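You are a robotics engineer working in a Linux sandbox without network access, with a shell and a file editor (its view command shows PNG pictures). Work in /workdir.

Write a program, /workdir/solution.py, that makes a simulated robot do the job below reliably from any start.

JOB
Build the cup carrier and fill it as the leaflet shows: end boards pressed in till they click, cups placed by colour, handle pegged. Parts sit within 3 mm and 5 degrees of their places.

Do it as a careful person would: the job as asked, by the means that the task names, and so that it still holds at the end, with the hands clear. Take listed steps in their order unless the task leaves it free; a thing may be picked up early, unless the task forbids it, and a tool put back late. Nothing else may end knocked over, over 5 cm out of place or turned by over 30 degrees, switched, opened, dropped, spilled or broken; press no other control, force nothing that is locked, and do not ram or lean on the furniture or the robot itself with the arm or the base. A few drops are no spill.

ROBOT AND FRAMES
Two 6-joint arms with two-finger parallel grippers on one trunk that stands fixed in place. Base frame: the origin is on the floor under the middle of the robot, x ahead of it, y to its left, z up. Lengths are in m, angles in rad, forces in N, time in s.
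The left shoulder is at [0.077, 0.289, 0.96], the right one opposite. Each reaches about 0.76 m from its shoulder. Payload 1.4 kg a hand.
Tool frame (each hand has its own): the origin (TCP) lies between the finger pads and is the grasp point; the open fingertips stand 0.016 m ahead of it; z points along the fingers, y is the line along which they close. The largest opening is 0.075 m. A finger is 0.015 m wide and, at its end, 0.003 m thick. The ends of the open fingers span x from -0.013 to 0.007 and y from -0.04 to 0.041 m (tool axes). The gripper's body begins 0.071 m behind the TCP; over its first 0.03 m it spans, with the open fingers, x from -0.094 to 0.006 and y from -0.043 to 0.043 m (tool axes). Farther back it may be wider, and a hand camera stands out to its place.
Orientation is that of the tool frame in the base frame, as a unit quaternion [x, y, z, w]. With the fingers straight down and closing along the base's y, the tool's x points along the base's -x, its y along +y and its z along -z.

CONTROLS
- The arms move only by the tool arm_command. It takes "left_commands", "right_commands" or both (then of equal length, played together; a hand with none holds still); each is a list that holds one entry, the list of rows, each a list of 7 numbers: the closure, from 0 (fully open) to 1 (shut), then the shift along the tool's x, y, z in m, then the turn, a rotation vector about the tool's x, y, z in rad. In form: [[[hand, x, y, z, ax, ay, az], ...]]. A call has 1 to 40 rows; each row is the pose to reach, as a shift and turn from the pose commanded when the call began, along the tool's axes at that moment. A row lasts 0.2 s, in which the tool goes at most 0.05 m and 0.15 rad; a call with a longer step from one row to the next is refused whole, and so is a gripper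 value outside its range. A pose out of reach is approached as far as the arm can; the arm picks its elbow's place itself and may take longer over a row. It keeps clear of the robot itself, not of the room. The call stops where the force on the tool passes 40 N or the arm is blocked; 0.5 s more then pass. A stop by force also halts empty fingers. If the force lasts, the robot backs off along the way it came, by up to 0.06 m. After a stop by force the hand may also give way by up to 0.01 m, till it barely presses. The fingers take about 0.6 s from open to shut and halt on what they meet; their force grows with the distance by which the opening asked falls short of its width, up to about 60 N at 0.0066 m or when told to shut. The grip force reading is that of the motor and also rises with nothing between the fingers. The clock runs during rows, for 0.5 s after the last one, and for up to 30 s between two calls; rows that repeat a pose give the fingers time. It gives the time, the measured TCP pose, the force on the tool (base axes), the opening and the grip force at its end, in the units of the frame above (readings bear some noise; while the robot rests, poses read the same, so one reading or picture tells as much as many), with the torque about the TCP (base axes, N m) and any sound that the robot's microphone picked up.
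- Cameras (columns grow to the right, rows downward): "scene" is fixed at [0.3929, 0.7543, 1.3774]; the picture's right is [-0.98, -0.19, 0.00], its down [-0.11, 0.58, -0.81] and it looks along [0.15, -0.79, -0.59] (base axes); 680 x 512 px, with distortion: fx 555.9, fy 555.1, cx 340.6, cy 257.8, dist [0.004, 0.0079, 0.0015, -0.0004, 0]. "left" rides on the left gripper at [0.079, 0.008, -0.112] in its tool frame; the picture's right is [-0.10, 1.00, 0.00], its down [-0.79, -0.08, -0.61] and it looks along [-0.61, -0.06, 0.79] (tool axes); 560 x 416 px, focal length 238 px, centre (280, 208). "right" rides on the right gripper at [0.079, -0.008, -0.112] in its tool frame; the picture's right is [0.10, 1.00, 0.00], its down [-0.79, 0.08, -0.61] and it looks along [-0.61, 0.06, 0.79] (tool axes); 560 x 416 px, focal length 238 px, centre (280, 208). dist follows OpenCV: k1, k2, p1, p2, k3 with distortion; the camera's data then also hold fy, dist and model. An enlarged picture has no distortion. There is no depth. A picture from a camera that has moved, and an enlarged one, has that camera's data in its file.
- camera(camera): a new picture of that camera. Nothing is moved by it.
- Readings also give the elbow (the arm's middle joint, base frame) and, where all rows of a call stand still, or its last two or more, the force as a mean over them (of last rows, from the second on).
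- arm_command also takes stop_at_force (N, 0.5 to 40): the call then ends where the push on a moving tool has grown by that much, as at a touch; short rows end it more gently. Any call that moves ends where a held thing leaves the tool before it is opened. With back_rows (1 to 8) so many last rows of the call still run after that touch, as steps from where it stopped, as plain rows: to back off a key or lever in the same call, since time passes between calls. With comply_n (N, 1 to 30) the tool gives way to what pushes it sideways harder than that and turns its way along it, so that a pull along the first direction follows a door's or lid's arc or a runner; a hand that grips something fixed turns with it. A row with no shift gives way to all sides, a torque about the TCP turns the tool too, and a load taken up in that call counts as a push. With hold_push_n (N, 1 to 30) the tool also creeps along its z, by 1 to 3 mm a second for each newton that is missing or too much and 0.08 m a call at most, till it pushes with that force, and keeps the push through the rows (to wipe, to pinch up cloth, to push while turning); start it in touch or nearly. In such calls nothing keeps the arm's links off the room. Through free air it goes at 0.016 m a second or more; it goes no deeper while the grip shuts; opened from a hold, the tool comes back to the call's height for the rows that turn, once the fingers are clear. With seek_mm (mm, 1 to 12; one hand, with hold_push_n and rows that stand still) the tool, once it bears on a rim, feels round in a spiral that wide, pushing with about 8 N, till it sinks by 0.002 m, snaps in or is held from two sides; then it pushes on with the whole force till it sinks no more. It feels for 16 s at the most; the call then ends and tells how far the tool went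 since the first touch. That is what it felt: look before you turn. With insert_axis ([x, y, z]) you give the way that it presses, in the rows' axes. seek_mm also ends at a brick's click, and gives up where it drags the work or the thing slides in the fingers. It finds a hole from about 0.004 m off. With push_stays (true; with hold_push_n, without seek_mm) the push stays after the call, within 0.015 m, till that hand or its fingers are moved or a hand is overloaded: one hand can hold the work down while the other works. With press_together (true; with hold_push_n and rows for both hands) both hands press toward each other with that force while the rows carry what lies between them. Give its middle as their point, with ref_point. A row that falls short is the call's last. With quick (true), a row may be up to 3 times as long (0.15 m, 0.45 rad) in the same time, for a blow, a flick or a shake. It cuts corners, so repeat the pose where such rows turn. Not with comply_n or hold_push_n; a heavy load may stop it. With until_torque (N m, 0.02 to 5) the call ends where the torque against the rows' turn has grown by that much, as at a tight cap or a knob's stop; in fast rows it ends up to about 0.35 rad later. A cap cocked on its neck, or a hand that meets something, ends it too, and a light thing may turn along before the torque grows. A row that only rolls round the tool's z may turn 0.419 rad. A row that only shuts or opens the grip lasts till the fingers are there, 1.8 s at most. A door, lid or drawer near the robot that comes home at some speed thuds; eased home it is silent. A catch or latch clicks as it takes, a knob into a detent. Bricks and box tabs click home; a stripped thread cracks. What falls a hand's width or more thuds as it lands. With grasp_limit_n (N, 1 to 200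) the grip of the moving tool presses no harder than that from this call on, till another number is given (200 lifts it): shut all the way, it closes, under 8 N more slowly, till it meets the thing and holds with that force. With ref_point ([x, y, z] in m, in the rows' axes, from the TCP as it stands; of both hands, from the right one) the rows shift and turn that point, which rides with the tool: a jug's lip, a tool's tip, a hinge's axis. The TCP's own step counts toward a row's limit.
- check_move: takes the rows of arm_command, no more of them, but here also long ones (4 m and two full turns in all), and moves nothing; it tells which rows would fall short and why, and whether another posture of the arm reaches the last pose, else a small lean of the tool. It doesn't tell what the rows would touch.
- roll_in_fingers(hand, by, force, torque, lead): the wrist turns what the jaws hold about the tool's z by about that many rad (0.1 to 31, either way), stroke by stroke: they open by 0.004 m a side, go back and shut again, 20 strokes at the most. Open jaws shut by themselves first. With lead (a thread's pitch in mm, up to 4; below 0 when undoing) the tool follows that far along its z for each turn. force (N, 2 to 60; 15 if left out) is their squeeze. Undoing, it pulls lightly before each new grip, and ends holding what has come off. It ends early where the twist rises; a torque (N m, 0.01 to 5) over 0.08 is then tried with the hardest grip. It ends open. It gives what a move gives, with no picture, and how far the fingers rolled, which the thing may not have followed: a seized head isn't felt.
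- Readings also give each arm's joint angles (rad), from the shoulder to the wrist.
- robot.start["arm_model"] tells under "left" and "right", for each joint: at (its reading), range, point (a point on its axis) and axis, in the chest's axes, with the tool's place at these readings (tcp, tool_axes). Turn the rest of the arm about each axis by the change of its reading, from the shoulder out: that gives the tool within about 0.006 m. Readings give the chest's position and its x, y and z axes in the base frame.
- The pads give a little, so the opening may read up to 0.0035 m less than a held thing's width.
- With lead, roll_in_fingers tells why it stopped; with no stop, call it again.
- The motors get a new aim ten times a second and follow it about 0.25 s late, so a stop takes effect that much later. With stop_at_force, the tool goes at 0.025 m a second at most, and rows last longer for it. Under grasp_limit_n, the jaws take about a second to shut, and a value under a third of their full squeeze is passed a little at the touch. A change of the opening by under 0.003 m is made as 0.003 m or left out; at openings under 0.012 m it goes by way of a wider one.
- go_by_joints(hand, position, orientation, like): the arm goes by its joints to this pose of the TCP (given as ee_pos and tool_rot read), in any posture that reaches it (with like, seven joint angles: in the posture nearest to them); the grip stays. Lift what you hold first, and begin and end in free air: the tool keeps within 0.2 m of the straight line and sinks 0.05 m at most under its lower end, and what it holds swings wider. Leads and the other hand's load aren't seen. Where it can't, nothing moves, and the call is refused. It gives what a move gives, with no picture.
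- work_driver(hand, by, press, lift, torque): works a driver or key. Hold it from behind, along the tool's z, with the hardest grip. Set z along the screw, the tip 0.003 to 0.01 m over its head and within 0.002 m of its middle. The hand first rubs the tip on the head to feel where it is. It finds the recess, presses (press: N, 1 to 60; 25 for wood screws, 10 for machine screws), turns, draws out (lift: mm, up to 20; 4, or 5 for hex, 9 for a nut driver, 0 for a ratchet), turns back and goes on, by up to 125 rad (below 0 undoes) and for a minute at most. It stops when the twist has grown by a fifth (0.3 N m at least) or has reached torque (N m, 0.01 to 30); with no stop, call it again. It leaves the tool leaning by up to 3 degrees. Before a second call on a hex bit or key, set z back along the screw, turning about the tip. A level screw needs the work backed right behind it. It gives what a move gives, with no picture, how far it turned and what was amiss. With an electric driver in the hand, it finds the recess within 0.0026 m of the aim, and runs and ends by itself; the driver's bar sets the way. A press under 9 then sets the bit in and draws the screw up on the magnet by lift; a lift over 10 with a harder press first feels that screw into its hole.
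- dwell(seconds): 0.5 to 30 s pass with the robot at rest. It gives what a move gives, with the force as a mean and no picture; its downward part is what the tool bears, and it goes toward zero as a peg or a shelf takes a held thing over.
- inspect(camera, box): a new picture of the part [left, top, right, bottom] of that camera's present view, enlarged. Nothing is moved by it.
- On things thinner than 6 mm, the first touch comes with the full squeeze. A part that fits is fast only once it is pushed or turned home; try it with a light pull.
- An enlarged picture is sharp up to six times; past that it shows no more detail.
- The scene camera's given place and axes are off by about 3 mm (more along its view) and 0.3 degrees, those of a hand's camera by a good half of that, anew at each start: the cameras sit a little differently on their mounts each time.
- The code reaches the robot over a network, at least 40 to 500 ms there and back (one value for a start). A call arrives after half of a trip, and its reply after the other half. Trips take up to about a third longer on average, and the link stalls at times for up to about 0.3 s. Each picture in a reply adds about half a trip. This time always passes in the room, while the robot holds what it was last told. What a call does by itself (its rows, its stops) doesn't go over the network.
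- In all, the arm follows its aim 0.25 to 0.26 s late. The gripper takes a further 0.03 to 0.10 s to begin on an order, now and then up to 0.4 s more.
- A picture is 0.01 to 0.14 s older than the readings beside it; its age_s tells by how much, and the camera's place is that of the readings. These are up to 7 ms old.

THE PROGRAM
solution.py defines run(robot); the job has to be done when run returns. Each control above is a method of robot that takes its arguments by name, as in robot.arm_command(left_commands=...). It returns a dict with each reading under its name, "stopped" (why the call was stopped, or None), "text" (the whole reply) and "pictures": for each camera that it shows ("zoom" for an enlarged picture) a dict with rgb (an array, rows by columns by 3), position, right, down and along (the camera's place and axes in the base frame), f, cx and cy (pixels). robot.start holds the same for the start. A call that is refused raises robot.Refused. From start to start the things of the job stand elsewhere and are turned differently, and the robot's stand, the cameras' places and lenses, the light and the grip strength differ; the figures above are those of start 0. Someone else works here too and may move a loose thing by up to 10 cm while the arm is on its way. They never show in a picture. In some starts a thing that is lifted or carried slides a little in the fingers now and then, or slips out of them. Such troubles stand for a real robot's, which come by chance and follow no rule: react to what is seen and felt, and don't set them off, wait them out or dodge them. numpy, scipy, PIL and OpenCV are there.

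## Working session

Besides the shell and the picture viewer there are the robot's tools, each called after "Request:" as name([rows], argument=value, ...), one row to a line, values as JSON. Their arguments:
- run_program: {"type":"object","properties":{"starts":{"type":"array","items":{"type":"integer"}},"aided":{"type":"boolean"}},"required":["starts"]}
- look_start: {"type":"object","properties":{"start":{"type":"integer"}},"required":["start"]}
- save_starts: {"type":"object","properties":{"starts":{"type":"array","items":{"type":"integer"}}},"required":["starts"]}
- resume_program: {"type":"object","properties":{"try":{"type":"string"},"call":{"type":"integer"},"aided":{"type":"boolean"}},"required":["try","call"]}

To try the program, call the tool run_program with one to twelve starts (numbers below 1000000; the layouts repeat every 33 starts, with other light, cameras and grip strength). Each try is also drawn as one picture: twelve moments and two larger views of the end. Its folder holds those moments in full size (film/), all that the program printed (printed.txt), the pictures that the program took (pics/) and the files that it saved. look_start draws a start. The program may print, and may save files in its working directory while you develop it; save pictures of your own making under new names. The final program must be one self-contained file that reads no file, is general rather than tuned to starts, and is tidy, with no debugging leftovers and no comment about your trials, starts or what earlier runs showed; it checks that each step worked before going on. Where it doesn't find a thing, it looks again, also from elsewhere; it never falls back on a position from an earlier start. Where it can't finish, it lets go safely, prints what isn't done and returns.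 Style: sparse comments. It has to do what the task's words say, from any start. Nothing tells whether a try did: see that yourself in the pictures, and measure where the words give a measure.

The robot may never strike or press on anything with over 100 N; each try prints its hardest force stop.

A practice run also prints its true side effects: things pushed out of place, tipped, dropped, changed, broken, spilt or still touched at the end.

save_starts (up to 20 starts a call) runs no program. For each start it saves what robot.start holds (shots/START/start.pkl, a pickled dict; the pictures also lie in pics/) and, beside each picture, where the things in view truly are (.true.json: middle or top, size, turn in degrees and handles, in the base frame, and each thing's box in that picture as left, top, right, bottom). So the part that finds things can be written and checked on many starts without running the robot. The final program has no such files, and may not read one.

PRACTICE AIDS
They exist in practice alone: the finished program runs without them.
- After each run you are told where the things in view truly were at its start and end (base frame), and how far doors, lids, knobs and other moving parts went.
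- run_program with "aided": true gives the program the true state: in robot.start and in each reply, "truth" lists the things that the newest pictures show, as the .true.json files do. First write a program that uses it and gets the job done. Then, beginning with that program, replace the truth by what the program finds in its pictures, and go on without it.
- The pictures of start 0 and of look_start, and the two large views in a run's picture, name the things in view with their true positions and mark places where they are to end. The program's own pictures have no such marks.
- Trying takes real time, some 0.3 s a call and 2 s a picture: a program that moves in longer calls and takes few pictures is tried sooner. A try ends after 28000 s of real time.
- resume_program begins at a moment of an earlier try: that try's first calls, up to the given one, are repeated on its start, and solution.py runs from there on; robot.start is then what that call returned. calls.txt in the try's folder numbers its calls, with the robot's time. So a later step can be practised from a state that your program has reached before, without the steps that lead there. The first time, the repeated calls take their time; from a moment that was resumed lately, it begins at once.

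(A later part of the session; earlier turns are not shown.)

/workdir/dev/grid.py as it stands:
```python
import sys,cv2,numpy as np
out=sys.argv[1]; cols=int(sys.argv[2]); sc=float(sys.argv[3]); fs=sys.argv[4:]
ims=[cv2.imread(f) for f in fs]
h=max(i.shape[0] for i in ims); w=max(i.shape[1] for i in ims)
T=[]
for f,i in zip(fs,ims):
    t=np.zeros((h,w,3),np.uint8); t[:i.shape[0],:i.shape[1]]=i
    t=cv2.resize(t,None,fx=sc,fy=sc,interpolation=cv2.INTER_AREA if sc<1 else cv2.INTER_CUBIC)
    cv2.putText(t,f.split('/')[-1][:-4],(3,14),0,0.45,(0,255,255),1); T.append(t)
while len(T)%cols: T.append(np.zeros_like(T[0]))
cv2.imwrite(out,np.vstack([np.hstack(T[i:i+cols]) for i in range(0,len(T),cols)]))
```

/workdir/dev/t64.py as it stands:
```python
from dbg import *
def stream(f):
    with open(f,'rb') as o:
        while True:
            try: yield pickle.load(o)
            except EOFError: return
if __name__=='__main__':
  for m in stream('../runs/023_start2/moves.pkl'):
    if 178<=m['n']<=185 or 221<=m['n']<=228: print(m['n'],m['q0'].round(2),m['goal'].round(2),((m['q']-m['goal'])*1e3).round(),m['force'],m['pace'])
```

```bash
cd /workdir/dev; cat t75.py; for s in 0 2 3 8 9 10 12 15 1 16; do echo == $s; OMP_NUM_THREADS=1 python t75.py 027 $s 2>&1 | tail -9 | cut -c1-170; done
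```

```text
from t64 import *
def trace(r):
    L=list(stream(f'{r}/truth.pkl'));log=open(f'{r}/log.txt').read().splitlines()
    marks=[(int(l.split()[0]),' '.join(l.split()[2:6])) for l in log if re.match(r'\d+ \d+s (PLAN|drag .*array|rake|review|UPSET)',l)]
    nom=np.array([(x,y) for x in(-62,0,62) for y in(-31,31)]);rows=[]
    for e in L:
        E=[x for x in e['est'] if x[3]];B=E[0][1];cur=np.full((6,2),np.nan)
        for x in E:
            if 'cup' in x[0]:
                p=apply(inv(B),x[2])[:2]*1e3;k=norm(p-nom,axis=1).argmin();cur[k]=p-nom[k]
        rows.append((e['n'],cur,B))
    print(r)
    for (a,name),(b,_) in zip(marks,marks[1:]+[(9999,'')]):
        R=[x for x in rows if a<x[0]<=b]
        if R and not np.isnan(R[-1][1]).all() and not name.startswith('review') or b==9999:
            R=R or rows;c=np.median([x[1] for x in R[-1:]],0);print(f'{a:5d} {name[:26]:26s}',' '.join('    .     ' if np.isnan(v[0]) else f'{v[0]:4.1f},{v[1]:4.1f} ' for v in c),(R[-1][2][:2,3]*1e3).round(),round(yaw_of(R[-1][2])/DEG,1))
for s in sys.argv[2:]: trace(f'../runs/{sys.argv[1]}_start{s}')
== 0
  572 PLAN white cup right       -0.5, 1.8      .      -1.6, 2.5  -0.5,-0.1  -1.0,-1.0  -2.6, 0.1  [427.   4.] -86.8
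  605 PLAN blue cup right        -0.0, 0.0      .      -0.0,-0.0  -0.5,-0.1  -1.0,-1.0  -2.6, 0.1  [426.   6.] -86.7
  624 PLAN blue cup left         -1.8, 0.2   0.8,-1.1  -2.4, 0.8  -0.7,-1.2  -2.2,-1.1  -2.4,-1.4  [427.   3.] -86.8
  688 rake 17.0 (array([ 666.1,  -1.0, 0.4   1.2,-1.2  -1.7, 0.9  -0.6,-0.9  -1.5,-0.9  -2.1,-1.0  [428.   3.] -86.9
  696 PLAN handle bar right      -1.3, 0.5   0.9,-0.6  -2.0, 1.4  -0.7,-0.7  -1.4,-0.3  -1.9,-0.3  [428.   2.] -87.1
  740 PLAN peg right True        -1.3, 0.5   0.9,-0.6  -1.2, 1.3   0.3,-0.2  -0.9,-0.6  -1.3,-0.4  [429.   3.] -87.0
  780 PLAN peg right False       -1.3, 0.5   0.9,-0.6  -1.2, 1.3   0.3,-0.2  -0.9,-0.6  -1.3,-0.4  [429.   3.] -87.0
  800 PLAN peg left True         -1.6, 0.5   0.9,-0.6  -1.9, 1.1  -0.2,-0.5  -1.4,-0.8  -1.8,-0.5  [427.   3.] -86.8
  909 review [('long slat', 0.5) -1.9, 0.8   0.5,-0.2  -0.3,-0.6  -0.8,-0.5  -1.6,-0.6  -2.1,-0.5  [427.   3.] -86.5
== 2
  434 PLAN green cup right       -0.9, 0.7      .          .          .      -1.7, 0.2   0.4, 0.4  [347.  60.] -88.0
  465 PLAN blue cup right        -0.1, 2.0   0.1, 0.1      .          .      -1.6, 1.0  -0.0,-0.2  [345.  59.] -87.8
  500 PLAN white cup right        0.5, 0.3  -0.4,-0.7  -0.3, 0.7      .      -2.8, 0.2  -0.7,-0.5  [347.  58.] -87.8
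  539 PLAN white cup right        0.3, 0.9   0.5,-0.2  -0.1, 0.8  -0.4, 1.0  -2.3, 0.3  -0.4, 0.1  [348.  59.] -88.3
  606 PLAN handle bar right       0.4, 1.0   0.9, 0.3  -0.3, 0.7  -0.6, 1.4  -0.4,-0.2  -0.5, 0.6  [349.  59.] -88.1
  651 PLAN peg right True         0.4, 1.0   0.9, 0.3   0.4, 0.9  -0.1, 1.5  -0.5,-0.2  -0.7, 0.8  [350.  58.] -88.3
  717 PLAN peg right False        0.4, 1.0   0.9, 0.3   0.4, 0.9  -0.1, 1.5  -0.5,-0.2  -0.7, 0.8  [350.  58.] -88.3
  737 PLAN peg right True        -0.5, 1.1   0.6,-0.4  -0.7, 0.7  -0.4, 0.9  -0.7,-0.2  -0.2,-0.2  [345.  61.] -86.9
  897 review [('long slat', 1.4) -0.1, 1.1   0.9,-0.1  -0.6, 0.7  -0.2, 1.1  -0.9,-0.5   0.0, 0.0  [346.  60.] -87.1
== 3
  754 PLAN blue cup right        -2.2, 0.6  -0.1, 0.9  -1.8,-0.1      .       0.0,-0.0  -0.0,-0.0  [421.  -4.] -94.5
  798 PLAN white cup right       -0.9, 0.3   0.9, 0.9  -1.0,-0.6  -0.5,-0.8  -1.9,-1.4  -4.1,-0.3  [419.  -1.] -94.0
  863 rake 22.0 (array([ 713.1,  -1.1, 0.5   0.7, 1.3  -1.0,-0.3  -0.7,-0.2  -1.3,-0.8  -1.1,-0.7  [419.  -2.] -94.3
  873 rake 16.3 (array([ 669.    -1.1, 0.5   0.7, 1.3  -1.0,-0.3  -0.7,-0.2  -1.3,-0.8  -1.1,-0.7  [419.  -2.] -94.3
  881 PLAN handle bar right      -1.6, 0.6   0.7, 2.4  -1.7, 0.1  -0.8, 0.4  -1.8,-0.6  -1.4,-0.8  [418.  -3.] -94.2
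  931 PLAN peg right True        -1.6, 0.6   0.7, 2.4  -0.7, 0.6   0.0, 0.8  -1.1,-0.2  -0.6,-0.3  [418.  -0.] -94.0
  975 PLAN peg right False       -1.6, 0.6   0.7, 2.4  -0.7, 0.6   0.0, 0.8  -0.0, 0.0   0.0, 0.0  [418.  -0.] -94.0
  994 PLAN peg left True         -1.6, 0.6   0.8, 1.9  -1.2,-0.4  -0.3, 0.1  -1.3,-0.7  -0.7,-1.0  [420.   2.] -94.4
 1094 review [('long slat', 0.8) -1.6, 0.6   0.8, 1.9  -1.2,-0.4  -0.3, 0.1  -1.3,-0.7  -0.7,-1.0  [420.   2.] -94.4
== 8
  461 PLAN blue cup right         2.1,-0.9   1.3, 0.7      .          .      -0.3,-0.4  -0.9,-0.7  [381.  -0.] -72.5
  509 PLAN white cup right        3.2,-1.9   1.2, 1.2  -0.5, 0.1      .      -2.3,-0.1  -0.2,-1.4  [381.  -0.] -72.9
  537 PLAN white cup right        2.1,-1.4   0.9, 0.1  -1.1, 0.7   0.6, 1.1  -2.1, 0.9   0.5,-0.1  [381.   1.] -72.8
  685 rake 14.0 (array([ 590.9,   0.4, 1.2   1.4, 0.5  -1.4, 1.0   0.6, 0.9  -0.8, 1.2   0.5,-0.7  [382.   1.] -72.3
  694 PLAN handle bar right       0.6,-0.2   1.3, 1.0  -1.4, 0.2   0.3, 0.3  -0.9, 0.8   0.3,-0.4  [381.   1.] -72.8
  768 PLAN peg right True         0.6,-0.2   1.3, 1.0  -0.6, 0.1   0.3, 1.7  -0.7, 0.8   0.3,-0.2  [381.   1.] -72.4
  820 PLAN peg right False        0.6,-0.2   1.3, 1.0  -0.6, 0.1   0.3, 1.7  -0.7, 0.8   0.3,-0.2  [381.   1.] -72.4
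  837 PLAN peg right True         1.0, 0.0  -0.6, 0.7  -1.1, 0.0   0.4,-0.1  -0.7, 0.0   0.0,-1.6  [380.   3.] -72.6
  905 review [('long slat', 0.6)  1.0, 0.0  -0.6, 0.7  -1.1, 0.0   0.4,-0.1  -0.7, 0.0   0.0,-1.6  [380.   3.] -72.6
== 9
  375 PLAN green cup left            .      -0.7, 1.5      .          .          .      -0.9,-0.9  [385.  38.] 95.3
  413 PLAN green cup right        1.0, 0.3   0.3,-0.8      .          .          .      -0.1, 0.0  [385.  39.] 95.3
  448 PLAN white cup right        1.8, 1.2   1.1, 0.2      .       0.9, 0.4      .      -2.9,-0.9  [384.  39.] 95.5
  499 PLAN white cup right        2.5, 0.4   1.7,-0.6   0.6,-1.6   1.5,-0.6      .      -2.3,-1.0  [382.  41.] 95.5
  539 PLAN blue cup right         1.8, 0.4   0.7,-1.0   0.3,-1.7   1.2,-0.6   0.8, 0.2  -1.8,-1.5  [383.  42.] 96.5
  652 PLAN handle bar right       1.8, 0.2  -0.3,-0.2   0.4,-2.3   1.6, 0.1   0.8,-0.3   0.7,-0.6  [383.  40.] 95.8
  703 PLAN peg right True         1.4, 0.1   0.0,-0.5  -0.3,-2.0   0.6, 0.1   0.8,-0.3   0.7,-0.6  [385.  41.] 95.2
  754 PLAN peg right True         1.6, 0.1   0.8,-0.4   0.5,-1.9   1.4,-0.1   1.4,-0.2   1.0,-0.9  [384.  44.] 95.0
  994 review [('long slat', 0.3)  1.6, 0.1   0.8,-0.4   0.5,-1.9   1.4,-0.1   1.4,-0.2   1.0,-0.9  [384.  44.] 95.0
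== 10
  458 PLAN blue cup right         0.8,-0.8   0.8,-0.7      .          .          .      -0.9,-0.5  [403.  19.] 71.7
  490 PLAN blue cup right        -0.0, 0.0   0.0,-0.0      .          .       0.8,-0.0  -0.6,-1.0  [402.  18.] 71.7
  536 PLAN white cup right        0.2, 1.2   1.7,-0.4      .       0.3,-0.6   1.5, 0.8  -1.0,-1.1  [404.  18.] 71.5
  593 PLAN white cup right        1.4,-0.3   1.0,-0.1   1.3, 0.6   1.1,-0.4   0.6, 1.0  -1.0, 0.2  [405.  20.] 71.5
  634 PLAN handle bar right       1.5,-0.3   1.1,-0.2   1.3, 0.5   1.3,-0.4   0.7, 1.0  -0.9, 0.1  [405.  19.] 71.5
  652 PLAN handle bar right       2.2,-0.4   0.1,-0.9   1.3,-0.5   1.7,-1.0   0.7, 0.0  -0.6,-0.2  [403.  19.] 71.9
  702 PLAN peg right True         1.0,-0.1   0.7, 0.1   1.0, 0.6  -0.3,-0.9   0.7, 0.0  -0.6,-0.2  [403.  20.] 71.7
  753 PLAN peg right True         1.4,-0.3   1.4, 0.3   1.1, 0.3   1.3,-0.2   0.6, 0.5  -0.6, 0.2  [401.  23.] 71.7
  819 review [('long slat', 1.0)  1.4,-0.3   1.4, 0.3   1.1, 0.3   1.3,-0.2   0.6, 0.5  -0.6, 0.2  [401.  23.] 71.7
== 12
  343 PLAN green cup right           .       0.0, 0.0      .          .          .      -0.1,-0.2  [418.   6.] 97.5
  380 PLAN green cup right        0.7, 0.6   0.5,-0.7      .          .          .       0.3, 0.2  [420.   4.] 97.3
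  427 PLAN white cup right        2.5, 0.7  -6.0, 4.7      .       0.6,-0.5      .      -0.1,-0.3  [419.   6.] 97.6
  534 PLAN blue cup right         0.1,-0.0   0.6, 1.4      .       0.2,-1.4   0.7, 0.9   0.6,-0.2  [419.   6.] 97.4
  595 PLAN white cup right        1.3, 0.5   1.4,-0.7   0.4,-1.8   0.4,-0.6   0.8, 1.7   0.2, 0.0  [419.   5.] 97.3
  632 PLAN handle bar left        1.4, 0.2   1.3,-0.6   0.1,-2.3  -0.2,-1.0   1.5, 5.1  -0.0,-0.1  [418.   7.] 97.3
  677 PLAN peg right True         1.4,-0.0   1.3,-0.7  -0.0,-0.0  -0.0,-0.0   1.5, 5.1  -0.0,-0.1  [419.   5.] 97.8
  736 PLAN peg right True         1.2, 0.6   1.2,-0.6   0.1,-1.5   0.2,-0.5   1.4,-1.2  -0.0, 0.1  [419.   6.] 97.2
  790 review [('long slat', 0.8)  1.2, 0.6   1.2,-0.6   0.1,-1.5   0.2,-0.5   1.4,-1.2  -0.0, 0.1  [419.   6.] 97.2
== 15
  470 PLAN blue cup right        -0.5,-0.1  -0.2,-0.4      .          .          .       1.7,-0.4  [407.  -2.] 83.5
  506 PLAN blue cup right         0.0,-0.0   0.0,-0.0      .          .       0.4,-0.3   1.1,-0.6  [407.  -2.] 83.5
  546 PLAN white cup right       -0.0, 1.2  -0.0, 0.6      .       0.8, 0.1   2.2,-0.3   0.3,-0.4  [409.  -2.] 83.7
  579 PLAN white cup right       -0.3, 0.9  -0.1, 0.5  -0.2, 0.5   1.0,-0.1  -0.2, 0.0   0.9, 0.2  [407.   1.] 83.7
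  619 PLAN handle bar right       0.5, 0.7   0.4, 0.2   0.4,-0.2   1.5,-0.6   0.1,-0.5   1.3,-0.0  [407.  -1.] 83.8
  691 PLAN peg right True         1.1, 0.2  -0.7,-0.2  -0.4,-0.5   0.1,-0.9   0.1,-0.5   1.3,-0.0  [406.   1.] 83.7
  741 PLAN peg right False        0.0, 0.0  -0.0, 0.0  -0.4,-0.5   0.1,-0.9   0.1,-0.5   1.3,-0.0  [406.   1.] 83.7
  759 PLAN peg left True         -0.1, 0.4  -0.1, 0.1   0.2,-0.1   1.3,-0.1   0.3, 0.0   1.5, 0.0  [406.   0.] 83.3
  830 review [('long slat', 1.0) -0.1, 0.4  -0.1, 0.1   0.2,-0.1   1.3,-0.1   0.3, 0.0   1.5, 0.0  [406.   0.] 83.3
== 1
  521 PLAN white cup right       -0.4, 0.9      .      -1.4, 0.7      .      -0.2,-0.0  -1.1,-0.2  [439.  21.] -108.7
  571 PLAN blue cup right        -1.3,-0.1   0.6,-0.8  -2.0, 1.3      .       0.0, 0.0   0.0, 0.0  [439.  16.] -108.9
  610 PLAN white cup right       -1.1,-0.2  -0.1,-0.7  -2.0, 0.6   0.6,-0.6  -0.6,-0.5  -1.4,-0.4  [440.  19.] -109.0
  657 rake 15.5 (array([ 632.6,  -0.8,-0.2   0.2,-0.7  -1.6, 0.5   0.9,-0.6  -0.3,-0.6  -1.1,-0.5  [440.  19.] -109.0
  665 PLAN handle bar right      -1.2,-0.1   0.7, 0.1  -2.5, 0.9   0.6, 0.0  -1.0, 0.1  -1.6,-0.1  [439.  18.] -108.5
  707 PLAN peg right True        -1.2,-0.1   0.7, 0.1  -0.3,-0.0   0.0,-0.0   2.2,-1.7  -0.8,-0.1  [438.  21.] -108.1
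  758 PLAN peg right False       -1.2,-0.1   0.7, 0.1  -0.3,-0.0   0.0,-0.0   2.2,-1.7  -0.8,-0.1  [438.  21.] -108.1
  777 PLAN peg right True        -1.1,-0.1   0.6,-0.2  -3.3, 0.4   0.7,-0.2   1.1,-0.4  -1.0, 0.3  [436.  23.] -107.6
 1064 review [('long slat', 0.6) -0.8, 0.3   0.9,-0.3  -3.0, 0.7   0.6, 0.0   1.0, 0.0  -1.4, 0.3  [436.  21.] -107.6
== 16
  470 PLAN blue cup right        -0.1,-1.0   0.1, 0.3      .       0.6,-1.3   0.6,-1.1   1.5,-1.3  [406.  -1.] 96.9
  508 PLAN white cup right        0.5,-0.7   0.8,-0.8   1.3, 1.4   0.4,-0.5   1.0,-1.0   1.1,-0.8  [405.   0.] 97.0
  542 rake 18.8 (array([ 669.6,   0.5,-0.7   0.8,-0.8   1.3, 1.4   0.4,-0.5   1.0,-1.0   1.1,-0.8  [405.   0.] 97.0
  551 rake 14.4 (array([ 623.1,   0.5,-0.7   0.8,-0.8   1.3, 1.4   0.4,-0.5   1.0,-1.0   1.1,-0.8  [405.   0.] 97.0
  559 PLAN handle bar right       0.6,-0.4   0.5,-1.0   1.5, 1.6   0.3, 0.2   0.7,-0.8   1.2,-0.3  [406.   1.] 97.1
  600 PLAN peg right True         0.6,-0.6   0.1,-0.7   1.1, 0.8  -0.1,-0.2   0.7,-0.8   1.2,-0.3  [406.  -0.] 97.2
  657 PLAN peg right False        0.6,-0.6   0.1,-0.7   1.1, 0.8  -0.1,-0.2   0.7,-0.8   1.2,-0.3  [406.  -0.] 97.2
  677 PLAN peg right True         0.1,-0.1  -2.4, 0.5   1.1, 1.4   4.1,-2.1   2.3,-1.7   1.1,-0.8  [406.   2.] 96.7
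  845 review [('long slat', 0.9) -0.6,-0.5  -2.7, 0.6   1.0, 1.5   4.0,-2.1   3.2,-2.4   0.9,-0.7  [406.   3.] 96.7
```

```bash
cd /workdir/dev; cat t74.py; cat t64.py | head -30; OMP_NUM_THREADS=1 python t74.py 027 2>&1 | cut -c1-220 | head -70
```

```text
from t64 import *
import os
def final(r):
    L=list(stream(f'{r}/truth.pkl'));last=L[-1];T={}
    for tr in last['truth']:
        for t in tr:T[t['name'],tuple(t['centre'])]=t
    T=list(T.values());b=[t for t in T if t['name']=='carrier base'][0]
    B=flat(*b['centre'][:2],b['yaw']*DEG,0)
    # refine yaw from the wooden parts and pegs
    def loc(B,t):return apply(inv(B),t['centre'])
    nom={'tall tea cup':[(x,y) for x in(-62,0,62) for y in(-31,31)],'long slat':[(0,y) for y in(-62,0,62)],'cross slat':[(x,0) for x in(-31,31)],'end board':[(x,0) for x in(-93,93)],'handle bar':[(0,0)],'handle peg':[(-107,0),(107,0)],'carrier base':[(0,0)]}
    def off(B,t):
        d=loc(B,t)[:2]*1e3-np.array(nom[t['name']]);return d[norm(d,axis=1).argmin()]
    W=[t for t in T if t['name'] in('long slat','cross slat','end board','carrier base') and norm(off(B,t))<5]
    x=least_squares(lambda x:np.r_[np.concatenate([off(B@flat(x[0]*1e-3,x[1]*1e-3,x[2]*DEG,0),t) for t in W]),x],np.zeros(3)).x
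    B=B@flat(x[0]*1e-3,x[1]*1e-3,x[2]*DEG,0)
    E=[e for e in last['est'] if e[3]];EB=E[0][1];out=[]
    for t in T:
        if t['name'] in('tall tea cup','handle bar','handle peg') and norm(off(B,t))<9:
            e=min(E,key=lambda e:norm(e[2]-t['centre']));p=apply(inv(EB),e[2])[:2]*1e3*np.sign(EB[:2,0]@B[:2,0]);d=p-np.array(nom[t['name']]);d=d[norm(d,axis=1).argmin()]
            out.append(f"{e[0].split()[0][0] if 'cup' in e[0] else e[0][-3:]}{norm(off(B,t)):.1f}/{norm(d):.1f}"+(f"t{t['tilt']}" if t['tilt'] else ''))
    return ' '.join(out)
if __name__=='__main__':
  for r in sorted(glob.glob(f'../runs/{sys.argv[1]}_*'),key=lambda s:int(s.split('start')[1])): print(r[8:],final(r))
from dbg import *
def stream(f):
    with open(f,'rb') as o:
        while True:
            try: yield pickle.load(o)
            except EOFError: return
if __name__=='__main__':
  for m in stream('../runs/023_start2/moves.pkl'):
    if 178<=m['n']<=185 or 221<=m['n']<=228: print(m['n'],m['q0'].round(2),m['goal'].round(2),((m['q']-m['goal'])*1e3).round(),m['force'],m['pace'])
027_start0 g2.2/2.1 g2.1/2.2 w0.1/0.9 w0.1/0.7 b0.8/0.5 b2.1/1.7 bar0.0/0.7 peg0.9/0.9t1 peg0.4/0.4t2
027_start1 g1.9/1.4 g1.6/0.9 w3.3/3.1 w0.4/0.6 b0.5/0.9 b0.9/1.0 bar0.9/0.8 peg1.5/1.0t2 peg1.7/1.0t1
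027_start2 g0.5/0.0 g1.7/1.1 w1.1/0.9 w1.1/1.1 b1.0/1.0 b0.8/0.9 bar0.1/0.2 peg1.7/0.9t1 peg0.8/0.4t1
027_start3 g2.2/1.7 g1.2/1.2 w1.4/1.2 w0.5/0.3 b1.1/1.5 b2.7/2.1 bar1.4/1.3 peg1.9/1.6t2 peg0.8/1.0t3
027_start4 
027_start8 g1.3/1.0 g0.6/1.6 w1.4/0.4 w0.9/1.1 b1.9/0.9 b0.9/0.7 bar0.3/1.1 peg0.5/1.2t1 peg0.2/1.3
027_start9 g1.6/1.3 g1.4/1.6 w1.8/1.9 w1.1/1.4 b0.7/0.9 b0.7/1.4 bar0.4/0.0 peg1.0/0.5 peg0.5/0.6t1
027_start10 g2.3/1.4 g1.5/0.6 w1.2/1.1 w2.0/1.3 b1.6/1.4 b0.9/0.8 bar1.6/0.7 peg0.8/0.9 peg0.8/0.8t3
027_start12 g1.9/1.4 g0.4/0.1 w2.6/1.5 w1.2/0.6 b1.8/1.9 b2.2/1.3 bar0.5/0.3 peg1.1/0.7t1 peg0.4/0.7t3
027_start15 g0.3/0.4 g1.2/1.5 w1.2/1.3 w0.5/0.3 b0.6/0.2 b0.6/0.3 bar2.1/1.5 peg2.3/1.7t2 peg1.5/1.2t2
027_start16 g0.5/0.8 g1.3/1.1 w5.0/4.6 w2.3/1.8 b2.8/2.7 b1.7/4.0 bar0.2/0.3 peg0.6/0.5t2 peg1.8/1.4t2
027_start21 g0.8/0.5 g1.4/0.7 w1.1/1.0 w0.5/0.4 b1.9/1.2 b0.6/0.3
```

```bash
cd /workdir/runs/027_start16; awk '$1>=600 && $1<=760' log.txt | grep -v -E " (travel|watch) " | cut -c1-170 | sed 's/  */ /g' | head -130
```

```text
600 1156s look [2.7, 2.0] [0.82, 0.81] 15 [ 0.3 0.5 1.3 -0.1 -0.1 -0.1] [ 0.3 -0.1 -0.4 0.1 -0.1 0.1] [1.24, 1.24] 0.85 [0.85, 0.85]
600 1156s seen [ 0.6 0. -0.9 -3.2 0.1 0. ] [-1.9 0.4 -0.5] [0. 0. 0. 0. 0. 0.]
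600 1156s SITS handle bar 0.0016699124483487485
600 1156s checkpoint
600 1156s PLAN peg right True 4.4 [ -0.5 0. 30.5 0. 180. 0. ] 0.014504553111441507 0.006959027095461675 [ 0.5947 0.5844 1.3906 1.0995 1.5702 -1.059 ]
603 1168s look [2.0] [0.83] 3 [-1. 1.8 1.5 0.4 0.3 -0. ] [1.15, 1.15] 0.65 [0.65]
605 1169s look [4.0] [0.81] 2 [ 0. -0.4 -0.5 -0.4 0.4 -0. ] [1.15, 1.15] 0.69 [0.69]
606 1172s at [-0.8 0.9 -1.7 -0.2 -0.1 -0.1]
607 1174s shut 0.0125 [ 1. 0.7 0.7 -0.2 -0. -0. ]
614 1199s look [4.0, 4.0] [0.8, 0.86] 14 [ 0.4 -0.8 -3.2 0.4 -0. 0.1] [-0.3 1.5 -0.8 -0.3 0.1 0.1] [1.18, 1.18] 0.71 [0.64, 0.87]
614 1199s seen [ 0.2 -1.2 45.2 -0.6 0.2 -0.3] [ 1.4 0.7 -0.3] [-1.2 -0.1 0. 0.1 0.3 -0. ]
617 1202s look [4.0, 4.0] [0.79, 0.85] 9 [-0.1 0.7 1.5 -0.3 0.2 -0.1] [-0.5 0.1 0. 0. 0.1 0.1] [1.17, 1.18] 0.72 [0.66, 0.87]
617 1202s seen [ 0.9 1.3 28.4 -0.1 0.1 0.2] [-0.3 0.1 -0.6] [-1.1 -0.1 -0.1 -0.1 0.5 -0. ]
618 1205s again [ 0. 1.7 27.9 0.4 0.3 -0. ] [-1.9 -1.1 -0.1]
619 1206s again [ 0.5 -0.8 27.6 -0. 0.2 0.1] [0.8 1. 0.3]
620 1207s in [ 1. 0. 21.3 -0.2 0.1 0.2] [-0.2 1. 3.6]
621 1210s shaken [-0.1 -0.4 19.1 -0. -0.3 -0.2] [-0.2 0.6 2.4]
623 1210s look [4.0, 4.0] [0.79, 0.84] 8 [-0.1 -0.3 -0.6 0.1 -0.1 0.1] [ 0. -0.1 -0.3 -0. 0.1 -0. ] [1.16, 1.16] 0.69 [0.63, 0.86]
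623 1210s seen [-0.2 0.1 19.8 -0.9 -0.7 -0.4] [-0.2 0.6 2.4] [-1. -0.1 -0.3 0.1 0.3 -0. ]
625 1215s step [ 0.1 0.2 18.3 0.1 -0.2 -0.1] [-1.6 -0.1 3.7] 4
626 1216s step [ 0.8 -0.3 18.9 -0.1 -0.2 -0. ] [0.4 1. 6.1] 4
627 1217s step [ 0.6 -0. 18.5 -0. -0.2 -0.1] [0.9 1.7 6.1] 6
628 1218s step [ 0.6 -0.1 17. -0. -0.2 -0.1] [0.4 0.5 8.7] 8
630 1218s look [4.0, 4.0] [0.79, 0.83] 9 [ 0.5 -0.3 -0.4 0.1 0.1 0.1] [ 0.6 0.3 -0.1 -0. -0.1 -0.1] [1.16, 1.15] 0.7 [0.65, 0.88]
630 1218s seen [-0.2 -0.3 17.3 0. 0. -0.2] [0.4 0.5 8.7] [-1. -0.1 -0.2 0.2 0.2 -0. ]
631 1221s step [-0.7 -0.4 15.8 -0.1 0.1 -0.2] [1. 1.4 8.1] 8
632 1222s step [-0.5 -0.2 14.3 -0.2 0.1 -0.2] [-0.3 0.9 8.7] 8
633 1223s step [-0.9 -0.4 13. -0.3 0.1 -0.2] [0.8 1.4 9. ] 8
634 1224s step [-1.4 -0.4 12.7 -0.2 0.1 -0.2] [-1.2 -0.2 9.5] 8
636 1224s look [4.0, 4.0] [0.79, 0.83] 8 [-0.4 -0. -0.2 0.1 0. -0. ] [ 0.1 -0.1 -0.2 0.1 -0. -0. ] [1.17, 1.16] 0.71 [0.67, 0.88]
636 1224s seen [-0.7 -0.4 13. -0.1 0. -0.2] [-1.2 -0.2 9.5] [-0.9 -0.1 -0.4 0.3 0.2 -0. ]
637 1227s step [-0.2 0.2 11.8 -0.2 0. -0.1] [ 0.2 -0.1 8.6] 10
638 1228s step [-0.3 0. 10.8 -0.3 0. -0.1] [-0.4 0.5 9.4] 10
639 1229s step [-0. 0.2 7.1 -0.3 -0. -0.1] [-0.3 0.3 9.7] 12
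640 1230s step [-0.4 0.3 -0. 0.1 0.4 0. ] [-1.2 -0.3 9.6] 12
642 1230s look [4.0, 4.0] [0.79, 0.83] 10 [ 0.5 -0.3 0.1 0.2 -0.1 0. ] [-0. 0.2 -0.6 -0. 0. -0. ] [1.16, 1.16] 0.7 [0.68, 0.81]
642 1230s seen [-0.9 -0.2 0.4 0.1 -0.9 -0. ] [-1.2 -0.3 9.6] [-0.4 -0.2 -1. -0.1 -1. -0. ]
646 1235s look [4.0, 4.0] [0.8, 0.83] 10 [-0.4 0.2 2.2 -0.2 -0. -0. ] [-0.3 -0.3 -0.2 -0. 0. 0.1] [1.17, 1.18] 0.74 [0.72, 0.86]
646 1235s seen [-0.9 -0.2 0.3 0.1 -1. 0.1] [-0.4 -0.8 -1.4] [-0.3 -0.1 -1.1 0. -1.1 -0. ]
647 1238s again [-1.2 -0.2 -0.2 0.3 -0.3 -0.3] [-1.3 -1. 0.3]
648 1239s again [-0.4 -0.7 0.5 -0. -0. -0.1] [ 0.4 0.1 -0.4]
649 1240s again [-0.4 -0.5 0.2 -0. -0.1 -0.1] [1.5 0.9 0.4]
650 1241s again [-0.1 -0.4 -0. -0.1 -0.1 -0. ] [0. 0.2 1.6]
652 1241s look [4.0, 4.0] [0.8, 0.83] 9 [ 0.2 -0. 0.1 0.2 0. 0.1] [-0.1 -0.1 -0.1 -0.1 0. 0. ] [1.18, 1.18] 0.73 [0.71, 0.86]
652 1241s seen [-0.8 -0.1 0.3 -0.2 -0.3 -0.2] [0. 0.2 1.6] [-0. -0.2 -1.4 -0. -1.3 -0. ]
657 1247s look [4.0, 4.0] [0.81, 0.83] 11 [-0. -0. -2.2 0.1 -0.2 -0.1] [ 0.2 -0. 0.7 0.1 -0.1 0. ] [1.21, 1.21] 0.78 [0.77, 0.81]
657 1247s seen [-0.4 -0. 0. -0. -0.2 0. ] [-0.2 1.2 -0.6] [0. 0. 0. 0. 0. 0.]
657 1247s SITS peg 0.0010915959627417556
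657 1247s checkpoint
657 1247s PLAN peg right False 10.7 [ 11.5 0. 19.5 -0. -90. -0. ] 0.022299999055468422 0.02230000000000043 [-0.2617 1.2094 0.8634 1.0399 1.5366 1.173 ]
660 1256s look [1.8] [0.84] 1 [-1.7 -0.9 0.9 -0. 0. 0. ] [1.26, 1.26] 0.85 [0.85]
662 1258s look [4.0] [0.85] 1 [-0.4 0.3 2.5 0. -0.1 -0. ] [1.27, 1.27] 0.85 [0.85]
665 1263s at [-1.9 2.5 1.3 -0.7 -0.2 -0.2]
666 1265s shut 0.0127 [-1.5 0.9 2.6 -0.2 -0.1 -0.1]
670 1278s look [3.4] [0.87] 1 [0. 0. 0. 0. 0. 0.] [1.3, 1.28] 0.87 [0.87]
677 1289s look [4.0] [0.85] 1 [-0.1 1.4 -0.8 -0. -0. -0. ] [1.28, 1.28] 0.85 [0.85]
677 1289s checkpoint
677 1289s PLAN peg right True 7.2 [-10. 0. 24.7 0. 122. 0. ] 0.020599146756782094 0.005774007273641317 [ 0.7113 0.4826 1.8848 -0.1532 0.96 -0.4246]
682 1306s look [1.7] [0.86] 1 [-0.1 -0.2 1.4 -0.2 0. -0.1] [1.28, 1.28] 0.85 [0.85]
684 1308s look [4.0] [0.87] 1 [ 1. -0.2 -1.6 -0. 0. 0. ] [1.31, 1.31] 0.87 [0.87]
686 1311s at [ 1.5 0.1 -1.2 -0. -0.1 -0. ]
687 1313s shut 0.0125 [ 1.4 -1. -0.3 0.2 0.1 0.1]
694 1335s look [2.2, 3.6] [0.83, 0.86] 10 [ 2.9 1.3 1.2 -0.1 0.3 0.2] [-0.1 0. 1.6 0.3 -0.3 -0.1] [1.1, 1.25] 0.82 [0.78, 0.86]
694 1335s seen [-2.4 0. 38.9 -0.6 0.9 -0.2] [ 0.2 -0.8 0.3] [-0.4 0.2 1.4 0.1 0.4 -0.1]
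697 1338s look [2.5, 4.0] [0.83, 0.84] 10 [-0.3 -0.8 -0.2 0.1 0.3 -0. ] [ 0.8 0.7 0.1 0.1 -0.1 -0.1] [1.23, 1.23] 0.79 [0.79, 0.8]
697 1338s seen [-0.1 0.2 28.9 -0.3 0. 0. ] [-0.1 -0.4 0.4] [-0.2 0.2 1.1 0.1 0.3 -0.2]
698 1341s in [ 2. 1.1 21.7 -0.4 -0.2 0.2] [ 0.3 -0.7 1.6]
699 1344s shaken [ 1.1 -0.1 19.8 -0.4 -0.6 0.2] [-0.9 -1.4 2. ]
701 1344s look [2.8, 4.0] [0.85, 0.84] 12 [-1.5 -0.6 -0. 0.2 0.1 -0.2] [ 1. 0.1 -0.4 0.1 -0.1 0. ] [1.23, 1.23] 0.79 [0.79, 0.79]
701 1344s seen [ 0.6 -0.4 21.3 -0.5 -0.3 0.1] [-0.9 -1.4 2. ] [-0.1 0.2 0.7 0.1 0.4 -0.1]
703 1348s step [ 3.6 1.2 21.3 -0.5 -0.9 0.4] [-0.7 -0.9 3.5] 4
704 1349s step [ 3.3 0.6 21. -0.6 -0.9 0.3] [-1.3 -1. 5.2] 6
705 1350s step [ 2.3 -0.3 20.3 -0.6 -0.8 0.1] [-0.5 -0.6 6.9] 8
706 1351s step [ 2.5 -0.7 14.5 -0.5 -0.8 0.2] [-1. -2.3 9.7] 10
708 1351s look [3.0, 4.0] [0.82, 0.84] 15 [-1.8 0.1 -0.1 -0. -0.1 0. ] [ 0.7 -0.2 -0. 0.2 -0.1 0. ] [1.2, 1.2] 0.76 [0.73, 0.79]
708 1351s seen [ 1.1 1.9 16.6 -4. 1.9 0.2] [-1. -2.3 9.7] [-0.7 0.1 0.1 0. 4.4 -0.1]
709 1355s step [ 4.3 1.7 14.8 -0.7 -1.6 1.1] [-1.2 -1.1 8.6] 10
710 1356s step [ 4.4 1.4 15.2 -0.9 -2. 1.1] [-0.9 -0.1 9.8] 10
711 1357s step [ 5.6 2.6 12.4 -0.5 -1.9 1.5] [-0.6 -1.1 10.1] 12
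712 1358s step [ 6.4 1.6 12.1 -0.8 -2.4 1.4] [-0.5 -0.1 11.3] 12
714 1358s reconsidered [-2. 0.4 -3.4 0.1 8.2 -0.2] [-3.4 0.3 -0.9 0.1 16.8 -0.3] [0.65, 0.67, 0.35, 0.59, 0.35, 0.67, 0.35, 0.42, 0.35, 0.68, 0.4, 0.36, 0.36, 0.67,
714 1358s look [2.9, 4.0] [0.79, 0.84] 17 [-1.1 -0.6 0.4 -0. -0.5 0.2] [ 0.8 -0.3 0.3 -0. -0. -0.1] [1.08, 1.11] 0.61 [0.58, 0.82]
714 1358s seen [ 3.1 -0.7 14.1 3.5 9.9 1.8] [-0.5 -0.1 11.3] [-3.4 0.3 -0.7 0. 16.3 -0.2]
715 1365s step [ 3.3 2. 10.8 -1.5 -2. 1.4] [-0.1 2.1 10. ] 14
716 1366s step [ 3.6 2.5 10.4 -2. -2.6 1.3] [-1. -1. 11.1] 14
717 1368s step [ 3.3 2.3 10.3 -2. -2.5 1.3] [-1.2 -0.3 10.8] 16
718 1369s step [ 3.4 2.4 9.6 -1.8 -2.5 1.2] [ 0.6 1.3 12.4] 18
720 1369s look [3.1, 4.0] [0.8, 0.83] 21 [-1.2 -1.1 -0.6 -0.2 -0.3 0.3] [ 0.6 0.6 0.6 0. -0. 0.2] [1.14, 1.18] 0.74 [0.62, 0.82]
720 1369s seen [ 1.3 1.8 12. -4. 4.7 1.2] [ 0.6 1.3 12.4] [-6.3 0.2 1. -0.2 24.6 0.2]
721 1373s step [-0.5 3. 7.1 -2.7 -1. 0.9] [ 0.4 0.5 21.5] 20
722 1375s reply right stops so far: 1 | stopped in row 3 (right hand): the arm was blocked (hand on something outside); the commanded pose is now the measured one
723 1377s reply right stops so far: 1
724 1380s reply right stops so far: 1
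724 1380s step [ 0.2 -0.6 14. -0.7 -0.2 -0.1] [-0.2 1.4 2.5] 4
725 1381s reply right stops so far: 1
725 1381s step [ 0.6 -0.3 14.9 -1. -1. 0.2] [-0.2 1.6 5.9] 4
726 1382s reply right stops so far: 1
726 1382s step [ 0.4 -0.3 13.9 -0.8 -0.8 0.1] [2.1 2. 5.3] 6
727 1383s reply right stops so far: 1
727 1383s step [ 0.8 -0.2 13.6 -0.9 -0.9 0.2] [-0.1 -0.2 10.9] 8
729 1383s look [2.9, 4.0] [0.78, 0.84] 30 [ 3.1 0.5 -0.4 -0.1 0.4 0.3] [-0.4 0.4 -0.1 0.1 0.1 -0. ] [1.12, 1.17] 0.74 [0.58, 0.81]
729 1383s seen [ 0.8 1.5 10.7 -3.9 1.7 -0.3] [-0.1 -0.2 10.9] [-7.6 0.2 1.8 -0.1 27.2 0.2]
730 1387s reply right stops so far: 1
730 1387s step [-0.4 0.8 11.5 -1.4 -0.3 0.6] [-0.2 -1.1 17.9] 10
731 1388s reply right stops so far: 1
731 1388s step [-0.4 1.7 10.2 -1.3 -0.2 0.7] [ 1.4 1.6 16.7] 12
732 1390s reply right stops so far: 2 | stopped in row 2 (right hand): the arm was blocked (hand on something outside); the commanded pose is now the measured one
733 1391s reply right stops so far: 2
734 1393s reply right stops so far: 2
734 1393s step [ 0.2 1.3 14.2 -1. -0.2 0.7] [ 0.6 -1.3 4.6] 4
735 1394s reply right stops so far: 2
735 1394s step [ 0.4 1.5 13.8 -1.1 -0.2 0.8] [ 0.1 -2.5 10.3] 4
736 1395s reply right stops so far: 2
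736 1395s step [ 0.1 1. 13.4 -1.1 -0.3 0.7] [-1.3 -2.1 12.6] 6
737 1396s reply right stops so far: 2
737 1396s step [ 0.3 1.6 12.6 -1. -0.3 0.8] [-0.6 -2.8 16.2] 8
739 1396s look [3.0, 4.0] [0.79, 0.82] 22 [ 0.2 -0.5 0. 0.2 0.4 0. ] [ 0.9 -0.1 2.2 -0.2 -0.1 -0.2] [1.16, 1.15] 0.72 [0.54, 0.82]
739 1396s seen [ 0.3 -1.8 10.3 2.5 0.8 0.8] [-0.6 -2.8 16.2] [-6.6 -1. 1.2 0.1 26.6 -0. ]
740 1400s reply right stops so far: 3 | stopped in row 8 (right hand): the arm was blocked (hand on something outside); the commanded pose is now the measured one
741 1402s reply right stops so far: 3
742 1403s reply right stops so far: 3
742 1403s step [-0.6 -2.3 13.1 -0.2 -0.1 -0.2] [ 0.8 -1. 7.9] 4
743 1404s reply right stops so far: 3
743 1404s step [-0.7 -2. 13.8 -0.3 -0.2 -0.2] [-2.5 -4.6 11.9] 4
744 1406s reply right stops so far: 3
744 1406s step [-1. -2. 12.9 -0.2 -0.1 -0.2] [ 0.6 -0.8 9.2] 6
745 1407s reply right stops so far: 3
745 1407s step [-0.7 -2. 12.6 -0.4 -0.2 -0.2] [-2.1 -5. 16.2] 8
747 1407s look [3.0, 4.0] [0.79, 0.83] 23 [ 0.2 0. 0.1 -0. -0. -0. ] [-0. 0.3 -0.8 0.2 0.1 -0. ] [1.16, 1.17] 0.71 [0.6, 0.79]
747 1407s seen [-0.5 -0.7 12.2 -3.3 -1.2 -0.2] [-2.1 -5. 16.2] [-6.2 -1.5 1.3 0. 26.7 0.2]
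```

```bash
cd /workdir/runs/027_start4; awk '$1>=33 && $1<=126' log.txt | grep -v -E " (travel|watch) " | cut -c1-150 | sed 's/  */ /g' | head -80; cd /workdir/dev; python grid.py v/a.png 1 1.4 /workdir/runs/027_start4/look0052.jpg /workdir/runs/027_start4/look0072.jpg
```

```text
36 61s look [1.1] [0.72] 9 [ 1.1 -0.1 1.6 -0.2 0.3 0.1] [1.03, 1.02] 0.62 [0.62]
38 63s look [1.6] [0.71] 41 [ 0.8 -0.4 -0.9 -0.1 -0.3 0. ] [1.0, 0.96] 0.58 [0.58]
41 68s at [-2.8 0.6 -2.9 0.1 -0.3 -0.1]
42 69s shut 0.005 [-2.6 0.5 -2.6 0. -0.3 -0. ]
49 88s look [1.4, 3.1] [0.72, 0.84] 17 [ 0.3 -0.5 4. 0.4 0.8 -0.1] [ 0.5 0.1 2.1 0.1 -0.5 -0. ] [1.15, 1.15] 0.74 [0.59, 0.81]
49 88s seen [ 3.3 -2.7 28.4 -1.8 0.1 -0.3] [ 3.5 -0.9 -0.1] [ 2.1 -1.3 1.6 1.4 -0.4 -0.4]
52 91s look [1.4, 3.2] [0.73, 0.85] 8 [-1.1 1.1 -3.3 -0.2 -0.1 0.1] [ 0.1 0.5 0.1 -0. 0. -0. ] [1.17, 1.17] 0.77 [0.62, 0.84]
52 91s seen [ 2. 0. 14. 0.3 -0.2 -0.1] [ 3. -1.9 -0.6] [ 2.1 -1.2 1.8 1.2 -0.4 -0.3]
53 93s again [ 1.8 -0.7 14.5 0.1 -0.2 -0.1] [-2.4 0. -0.6]
54 94s again [ 1.2 -0.8 12.6 -0. -0.1 -0.1] [-1.8 1.6 0.1]
55 95s in [ 1.9 0.2 9.4 0.3 -0.3 -0.1] [-0.4 -0.2 4.2]
56 98s shaken [ 1.7 3.8 8.1 0.7 -0.1 -0.2] [-3.1 2.3 2. ]
59 99s look [1.4, 3.2] [0.73, 0.84] 6 [ 0. 0.1 0.3 0.1 -0.2 0. ] [ 0.3 0.4 0.5 -0. -0. -0. ] [1.16, 1.16] 0.76 [0.63, 0.82]
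59 99s seen [-1. -2.7 9.1 -0.9 0.2 0.1] [ 2.3 -2.3 -1.5] [ 2. -1.1 2. 1.3 -0.4 -0.4]
60 101s again [ 1.1 -0.2 10.1 -0.2 0.2 -0.1] [ 2.3 -1.6 -0.7]
61 103s in [ 2.3 5.2 9.3 0.9 -0.4 0. ] [ 0.1 -0.3 3.1]
62 106s shaken [ 2.6 4.2 8.1 1.2 -0.4 -0.4] [ 2.9 -0.8 3.6]
65 107s look [1.4, 3.2] [0.74, 0.84] 6 [ 0.1 0.5 0.1 -0.1 0.1 -0.1] [ 0.3 0.2 -0.9 0. 0.1 0.1] [1.17, 1.17] 0.76 [0.63, 0.82]
65 107s seen [-0.7 1.7 12.9 0.3 0.3 -0.1] [ 0. -0.1 -1.6] [ 2. -1.2 1.8 1.3 -0.3 -0.2]
66 109s again [ 1.2 0.7 13.4 0.2 -0. -0.3] [ 1.4 -1.6 -0.7]
67 110s again [-0.5 -1.2 10.6 -0.1 0.1 -0.1] [ 1.9 -1.1 -0.5]
68 112s in [ 1.5 2. 9.4 0.5 -0.1 -0.2] [-1.6 1.3 1.9]
69 115s shaken [ 0.8 2.3 7.9 0.7 -0.4 0.2] [-2.6 0.9 0.6]
72 116s look [1.4, 3.2] [0.74, 0.85] 6 [ 0.1 -0.2 0.6 0. 0.1 0.1] [ 0.1 0.1 0.2 -0.1 -0. -0. ] [1.18, 1.18] 0.78 [0.64, 0.83]
72 116s seen [ 0.6 2.2 14.8 0.4 -0. 0.1] [-1.1 1.9 0.2] [ 2. -1.2 1.9 1.3 -0.2 -0.3]
73 118s again [ 0.5 2. 14.7 0.3 -0.2 0.1] [-1.6 1.1 -0.2]
74 119s again [-0.2 1.3 14.5 0.2 -0. 0. ] [1.1 0.4 0.6]
75 120s in [ 0.5 1.6 8.5 0.3 -0. 0.1] [0.1 0.5 2.8]
76 123s shaken [ 0. 3.8 7.3 0.8 -0.3 0.3] [ 1. -0.6 3.3]
79 125s look [1.4, 3.1] [0.74, 0.84] 6 [ 0. 0.6 -1.4 -0.1 -0. 0.1] [ 0.4 0.3 0.4 -0. -0.1 -0. ] [1.17, 1.17] 0.76 [0.62, 0.83]
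79 125s seen [-3.3 -0.6 11. -0.3 0.3 0.5] [-0.3 -0.1 -0.7] [ 1.9 -1.2 2. 1.2 -0.1 -0.4]
80 126s again [-1. 2.5 14.9 0.3 -0.1 0.1] [ 1.7 -1.4 -1.4]
81 128s again [-0.4 1.8 14.1 0.2 -0. 0.1] [-0.7 0.3 -0.4]
82 129s in [-1.2 2. 9.4 0.6 -0.2 0.1] [ 1.5 -0.7 4.6]
83 132s shaken [-0.7 1.8 8.3 0.7 -0.1 0.2] [-2.1 1.5 1.6]
86 133s look [1.4, 3.2] [0.73, 0.84] 6 [ 1. 0.1 1.4 0.1 0.1 -0. ] [ 0.2 -0. 0.1 -0. -0.1 -0. ] [1.17, 1.16] 0.76 [0.62, 0.83]
86 133s seen [-1.3 -2.1 10. -0.2 -0. 0.1] [-2.6 0.5 -0.3] [ 1.9 -1.2 2.1 1.3 -0.2 -0.4]
87 135s again [-0.1 -0.9 12.2 -0.1 -0. 0. ] [-2.3 0.3 0.1]
88 137s in [-0.3 1.6 8. 0.3 -0.2 0.2] [-0.1 0.4 1.4]
89 140s shaken [ 2.4 -0.4 6.6 0.1 -0.6 0.3] [ 0. -0.4 4.1]
92 141s look [1.4, 3.2] [0.75, 0.82] 7 [-0.8 0.2 -1.1 -0.1 -0.1 0. ] [ 0.1 0.3 0.2 -0. -0.1 -0. ] [1.15, 1.15] 0.74 [0.64, 0.79]
92 141s seen [ 1.2 -2.5 13.1 -0.6 0. 0.1] [-2.6 1.5 -1.1] [ 1.8 -1.3 2.2 1.4 0.2 -0.4]
93 143s again [-0.4 0.6 12.4 0.3 0.2 -0. ] [ 0.3 -0.3 -1. ]
94 145s in [ 2.1 1.6 9.3 0.7 -0.1 -0.2] [-0.3 0.3 1.5]
95 148s shaken [ 1.7 2.3 8. 0.4 -0.2 0.3] [ 2.1 -0.8 2.9]
98 149s look [1.4, 3.2] [0.74, 0.84] 6 [-0.8 -0.3 -0.1 0.1 0. 0. ] [-0.3 0.3 -0.1 -0. 0.1 0. ] [1.17, 1.17] 0.77 [0.63, 0.82]
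98 149s seen [ 0.2 -1.8 10.7 -0.2 0.1 -0. ] [-1.8 0.1 -1. ] [ 1.9 -1.2 2. 1.3 0.1 -0.4]
99 151s again [ 0.8 -1.7 10.4 -0.2 0. -0.1] [-0.6 0. -1.3]
100 152s again [ 0.9 -1.1 13.3 -0.3 0. 0.2] [-1.1 0.3 -1.3]
101 154s in [ 3.1 2.9 9.3 0.7 -0.4 0. ] [-2.6 0.1 2.5]
102 156s shaken [ 2.2 4.2 8.5 0.5 -0.7 0.3] [ 1.3 -1.7 4.6]
103 159s UPSET the long slat does not go in
103 159s checkpoint
103 159s PLAN long slat left True 3.0 [ -4.8 0. 45.3 0. 160. 0. ] None 0.02000612648153882 [ 0.6155 1.063 1.0014 0.9674 1.256 -1.0955]
108 171s look [1.4, 2.3] [0.73, 0.83] 5 [ 0.5 -0.5 0.2 -0. 0.1 -0.2] [-0.9 -1.8 -1. 0.5 0.3 -0.1] [1.14, 1.14] 0.72 [0.65, 0.79]
108 171s seen [-2.6 3.2 30.4 1.4 0.4 0.3] [-0.7 0.3 -2.1] [ 2. -0.9 1.8 0.1 0.7 -0.2]
111 173s look [1.4, 2.4] [0.74, 0.84] 2 [ 0.3 -0.1 1.1 0.1 0.1 0. ] [-0.2 -0. 0.3 -0. 0.1 -0.1] [1.16, 1.16] 0.74 [0.67, 0.8]
111 173s seen [ 1.3 3.3 16.1 0.8 -0.3 0.1] [-0.8 1. 0.6] [ 2. -0.9 2. -0.1 0.6 -0.1]
112 175s again [-0.9 0.7 13. -0.2 0.2 0.2] [-1.1 1.5 -0.6]
113 176s again [ 0.6 -0. 11.1 0. 0. 0.1] [ 5. -2.3 -1.5]
114 178s in [-1.2 0. 6.3 0.2 -0. 0.2] [-1.7 0.4 0.4]
115 181s shaken [-0.7 -2.1 -0.8 -0.2 -0.2 -0.1] [-0.2 -0.1 -0.4]
116 182s down [-0.2 -1.3 0.5 -0. -0.2 -0.1] [-1.3 1.2 0.8]
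117 183s pressed [-0.3 -1.4 0.2 -0.2 -0.2 -0.1] [-1.5 2.1 3.1]
120 185s look [1.4, 2.5] [0.74, 0.84] 2 [ 1.3 0.6 0.4 0.2 -0. -0.2] [ 0.7 0.4 -0.6 -0. 0.1 0. ] [1.15, 1.15] 0.73 [0.63, 0.82]
120 185s seen [-0.7 0.1 1.4 -0.1 0. 0.3] [-2.5 1.3 -0.9] [ 2.1 -0.7 1.5 -0.4 0.9 -0. ]
125 190s look [1.7, 2.5] [0.75, 0.84] 2 [-1.6 0.4 -2.3 -0.2 -0. 0.1] [-0.2 0.5 0.4 -0. 0. -0.1] [1.16, 1.16] 0.73 [0.66, 0.81]
125 190s seen [-0.2 0. 0.5 0. 0.1 0.1] [-1. 1. -0.7] [0. 0. 0. 0. 0. 0.]
125 190s SITS long slat 0.0006372644054043594
125 190s checkpoint
125 190s drag 37.6 12.4 (array([527.4, -26.7, 730. , -0. , -0. , 79. ]), array([420., 0., 730., -0., -0., 94.]), 'long slat', 'right')
```

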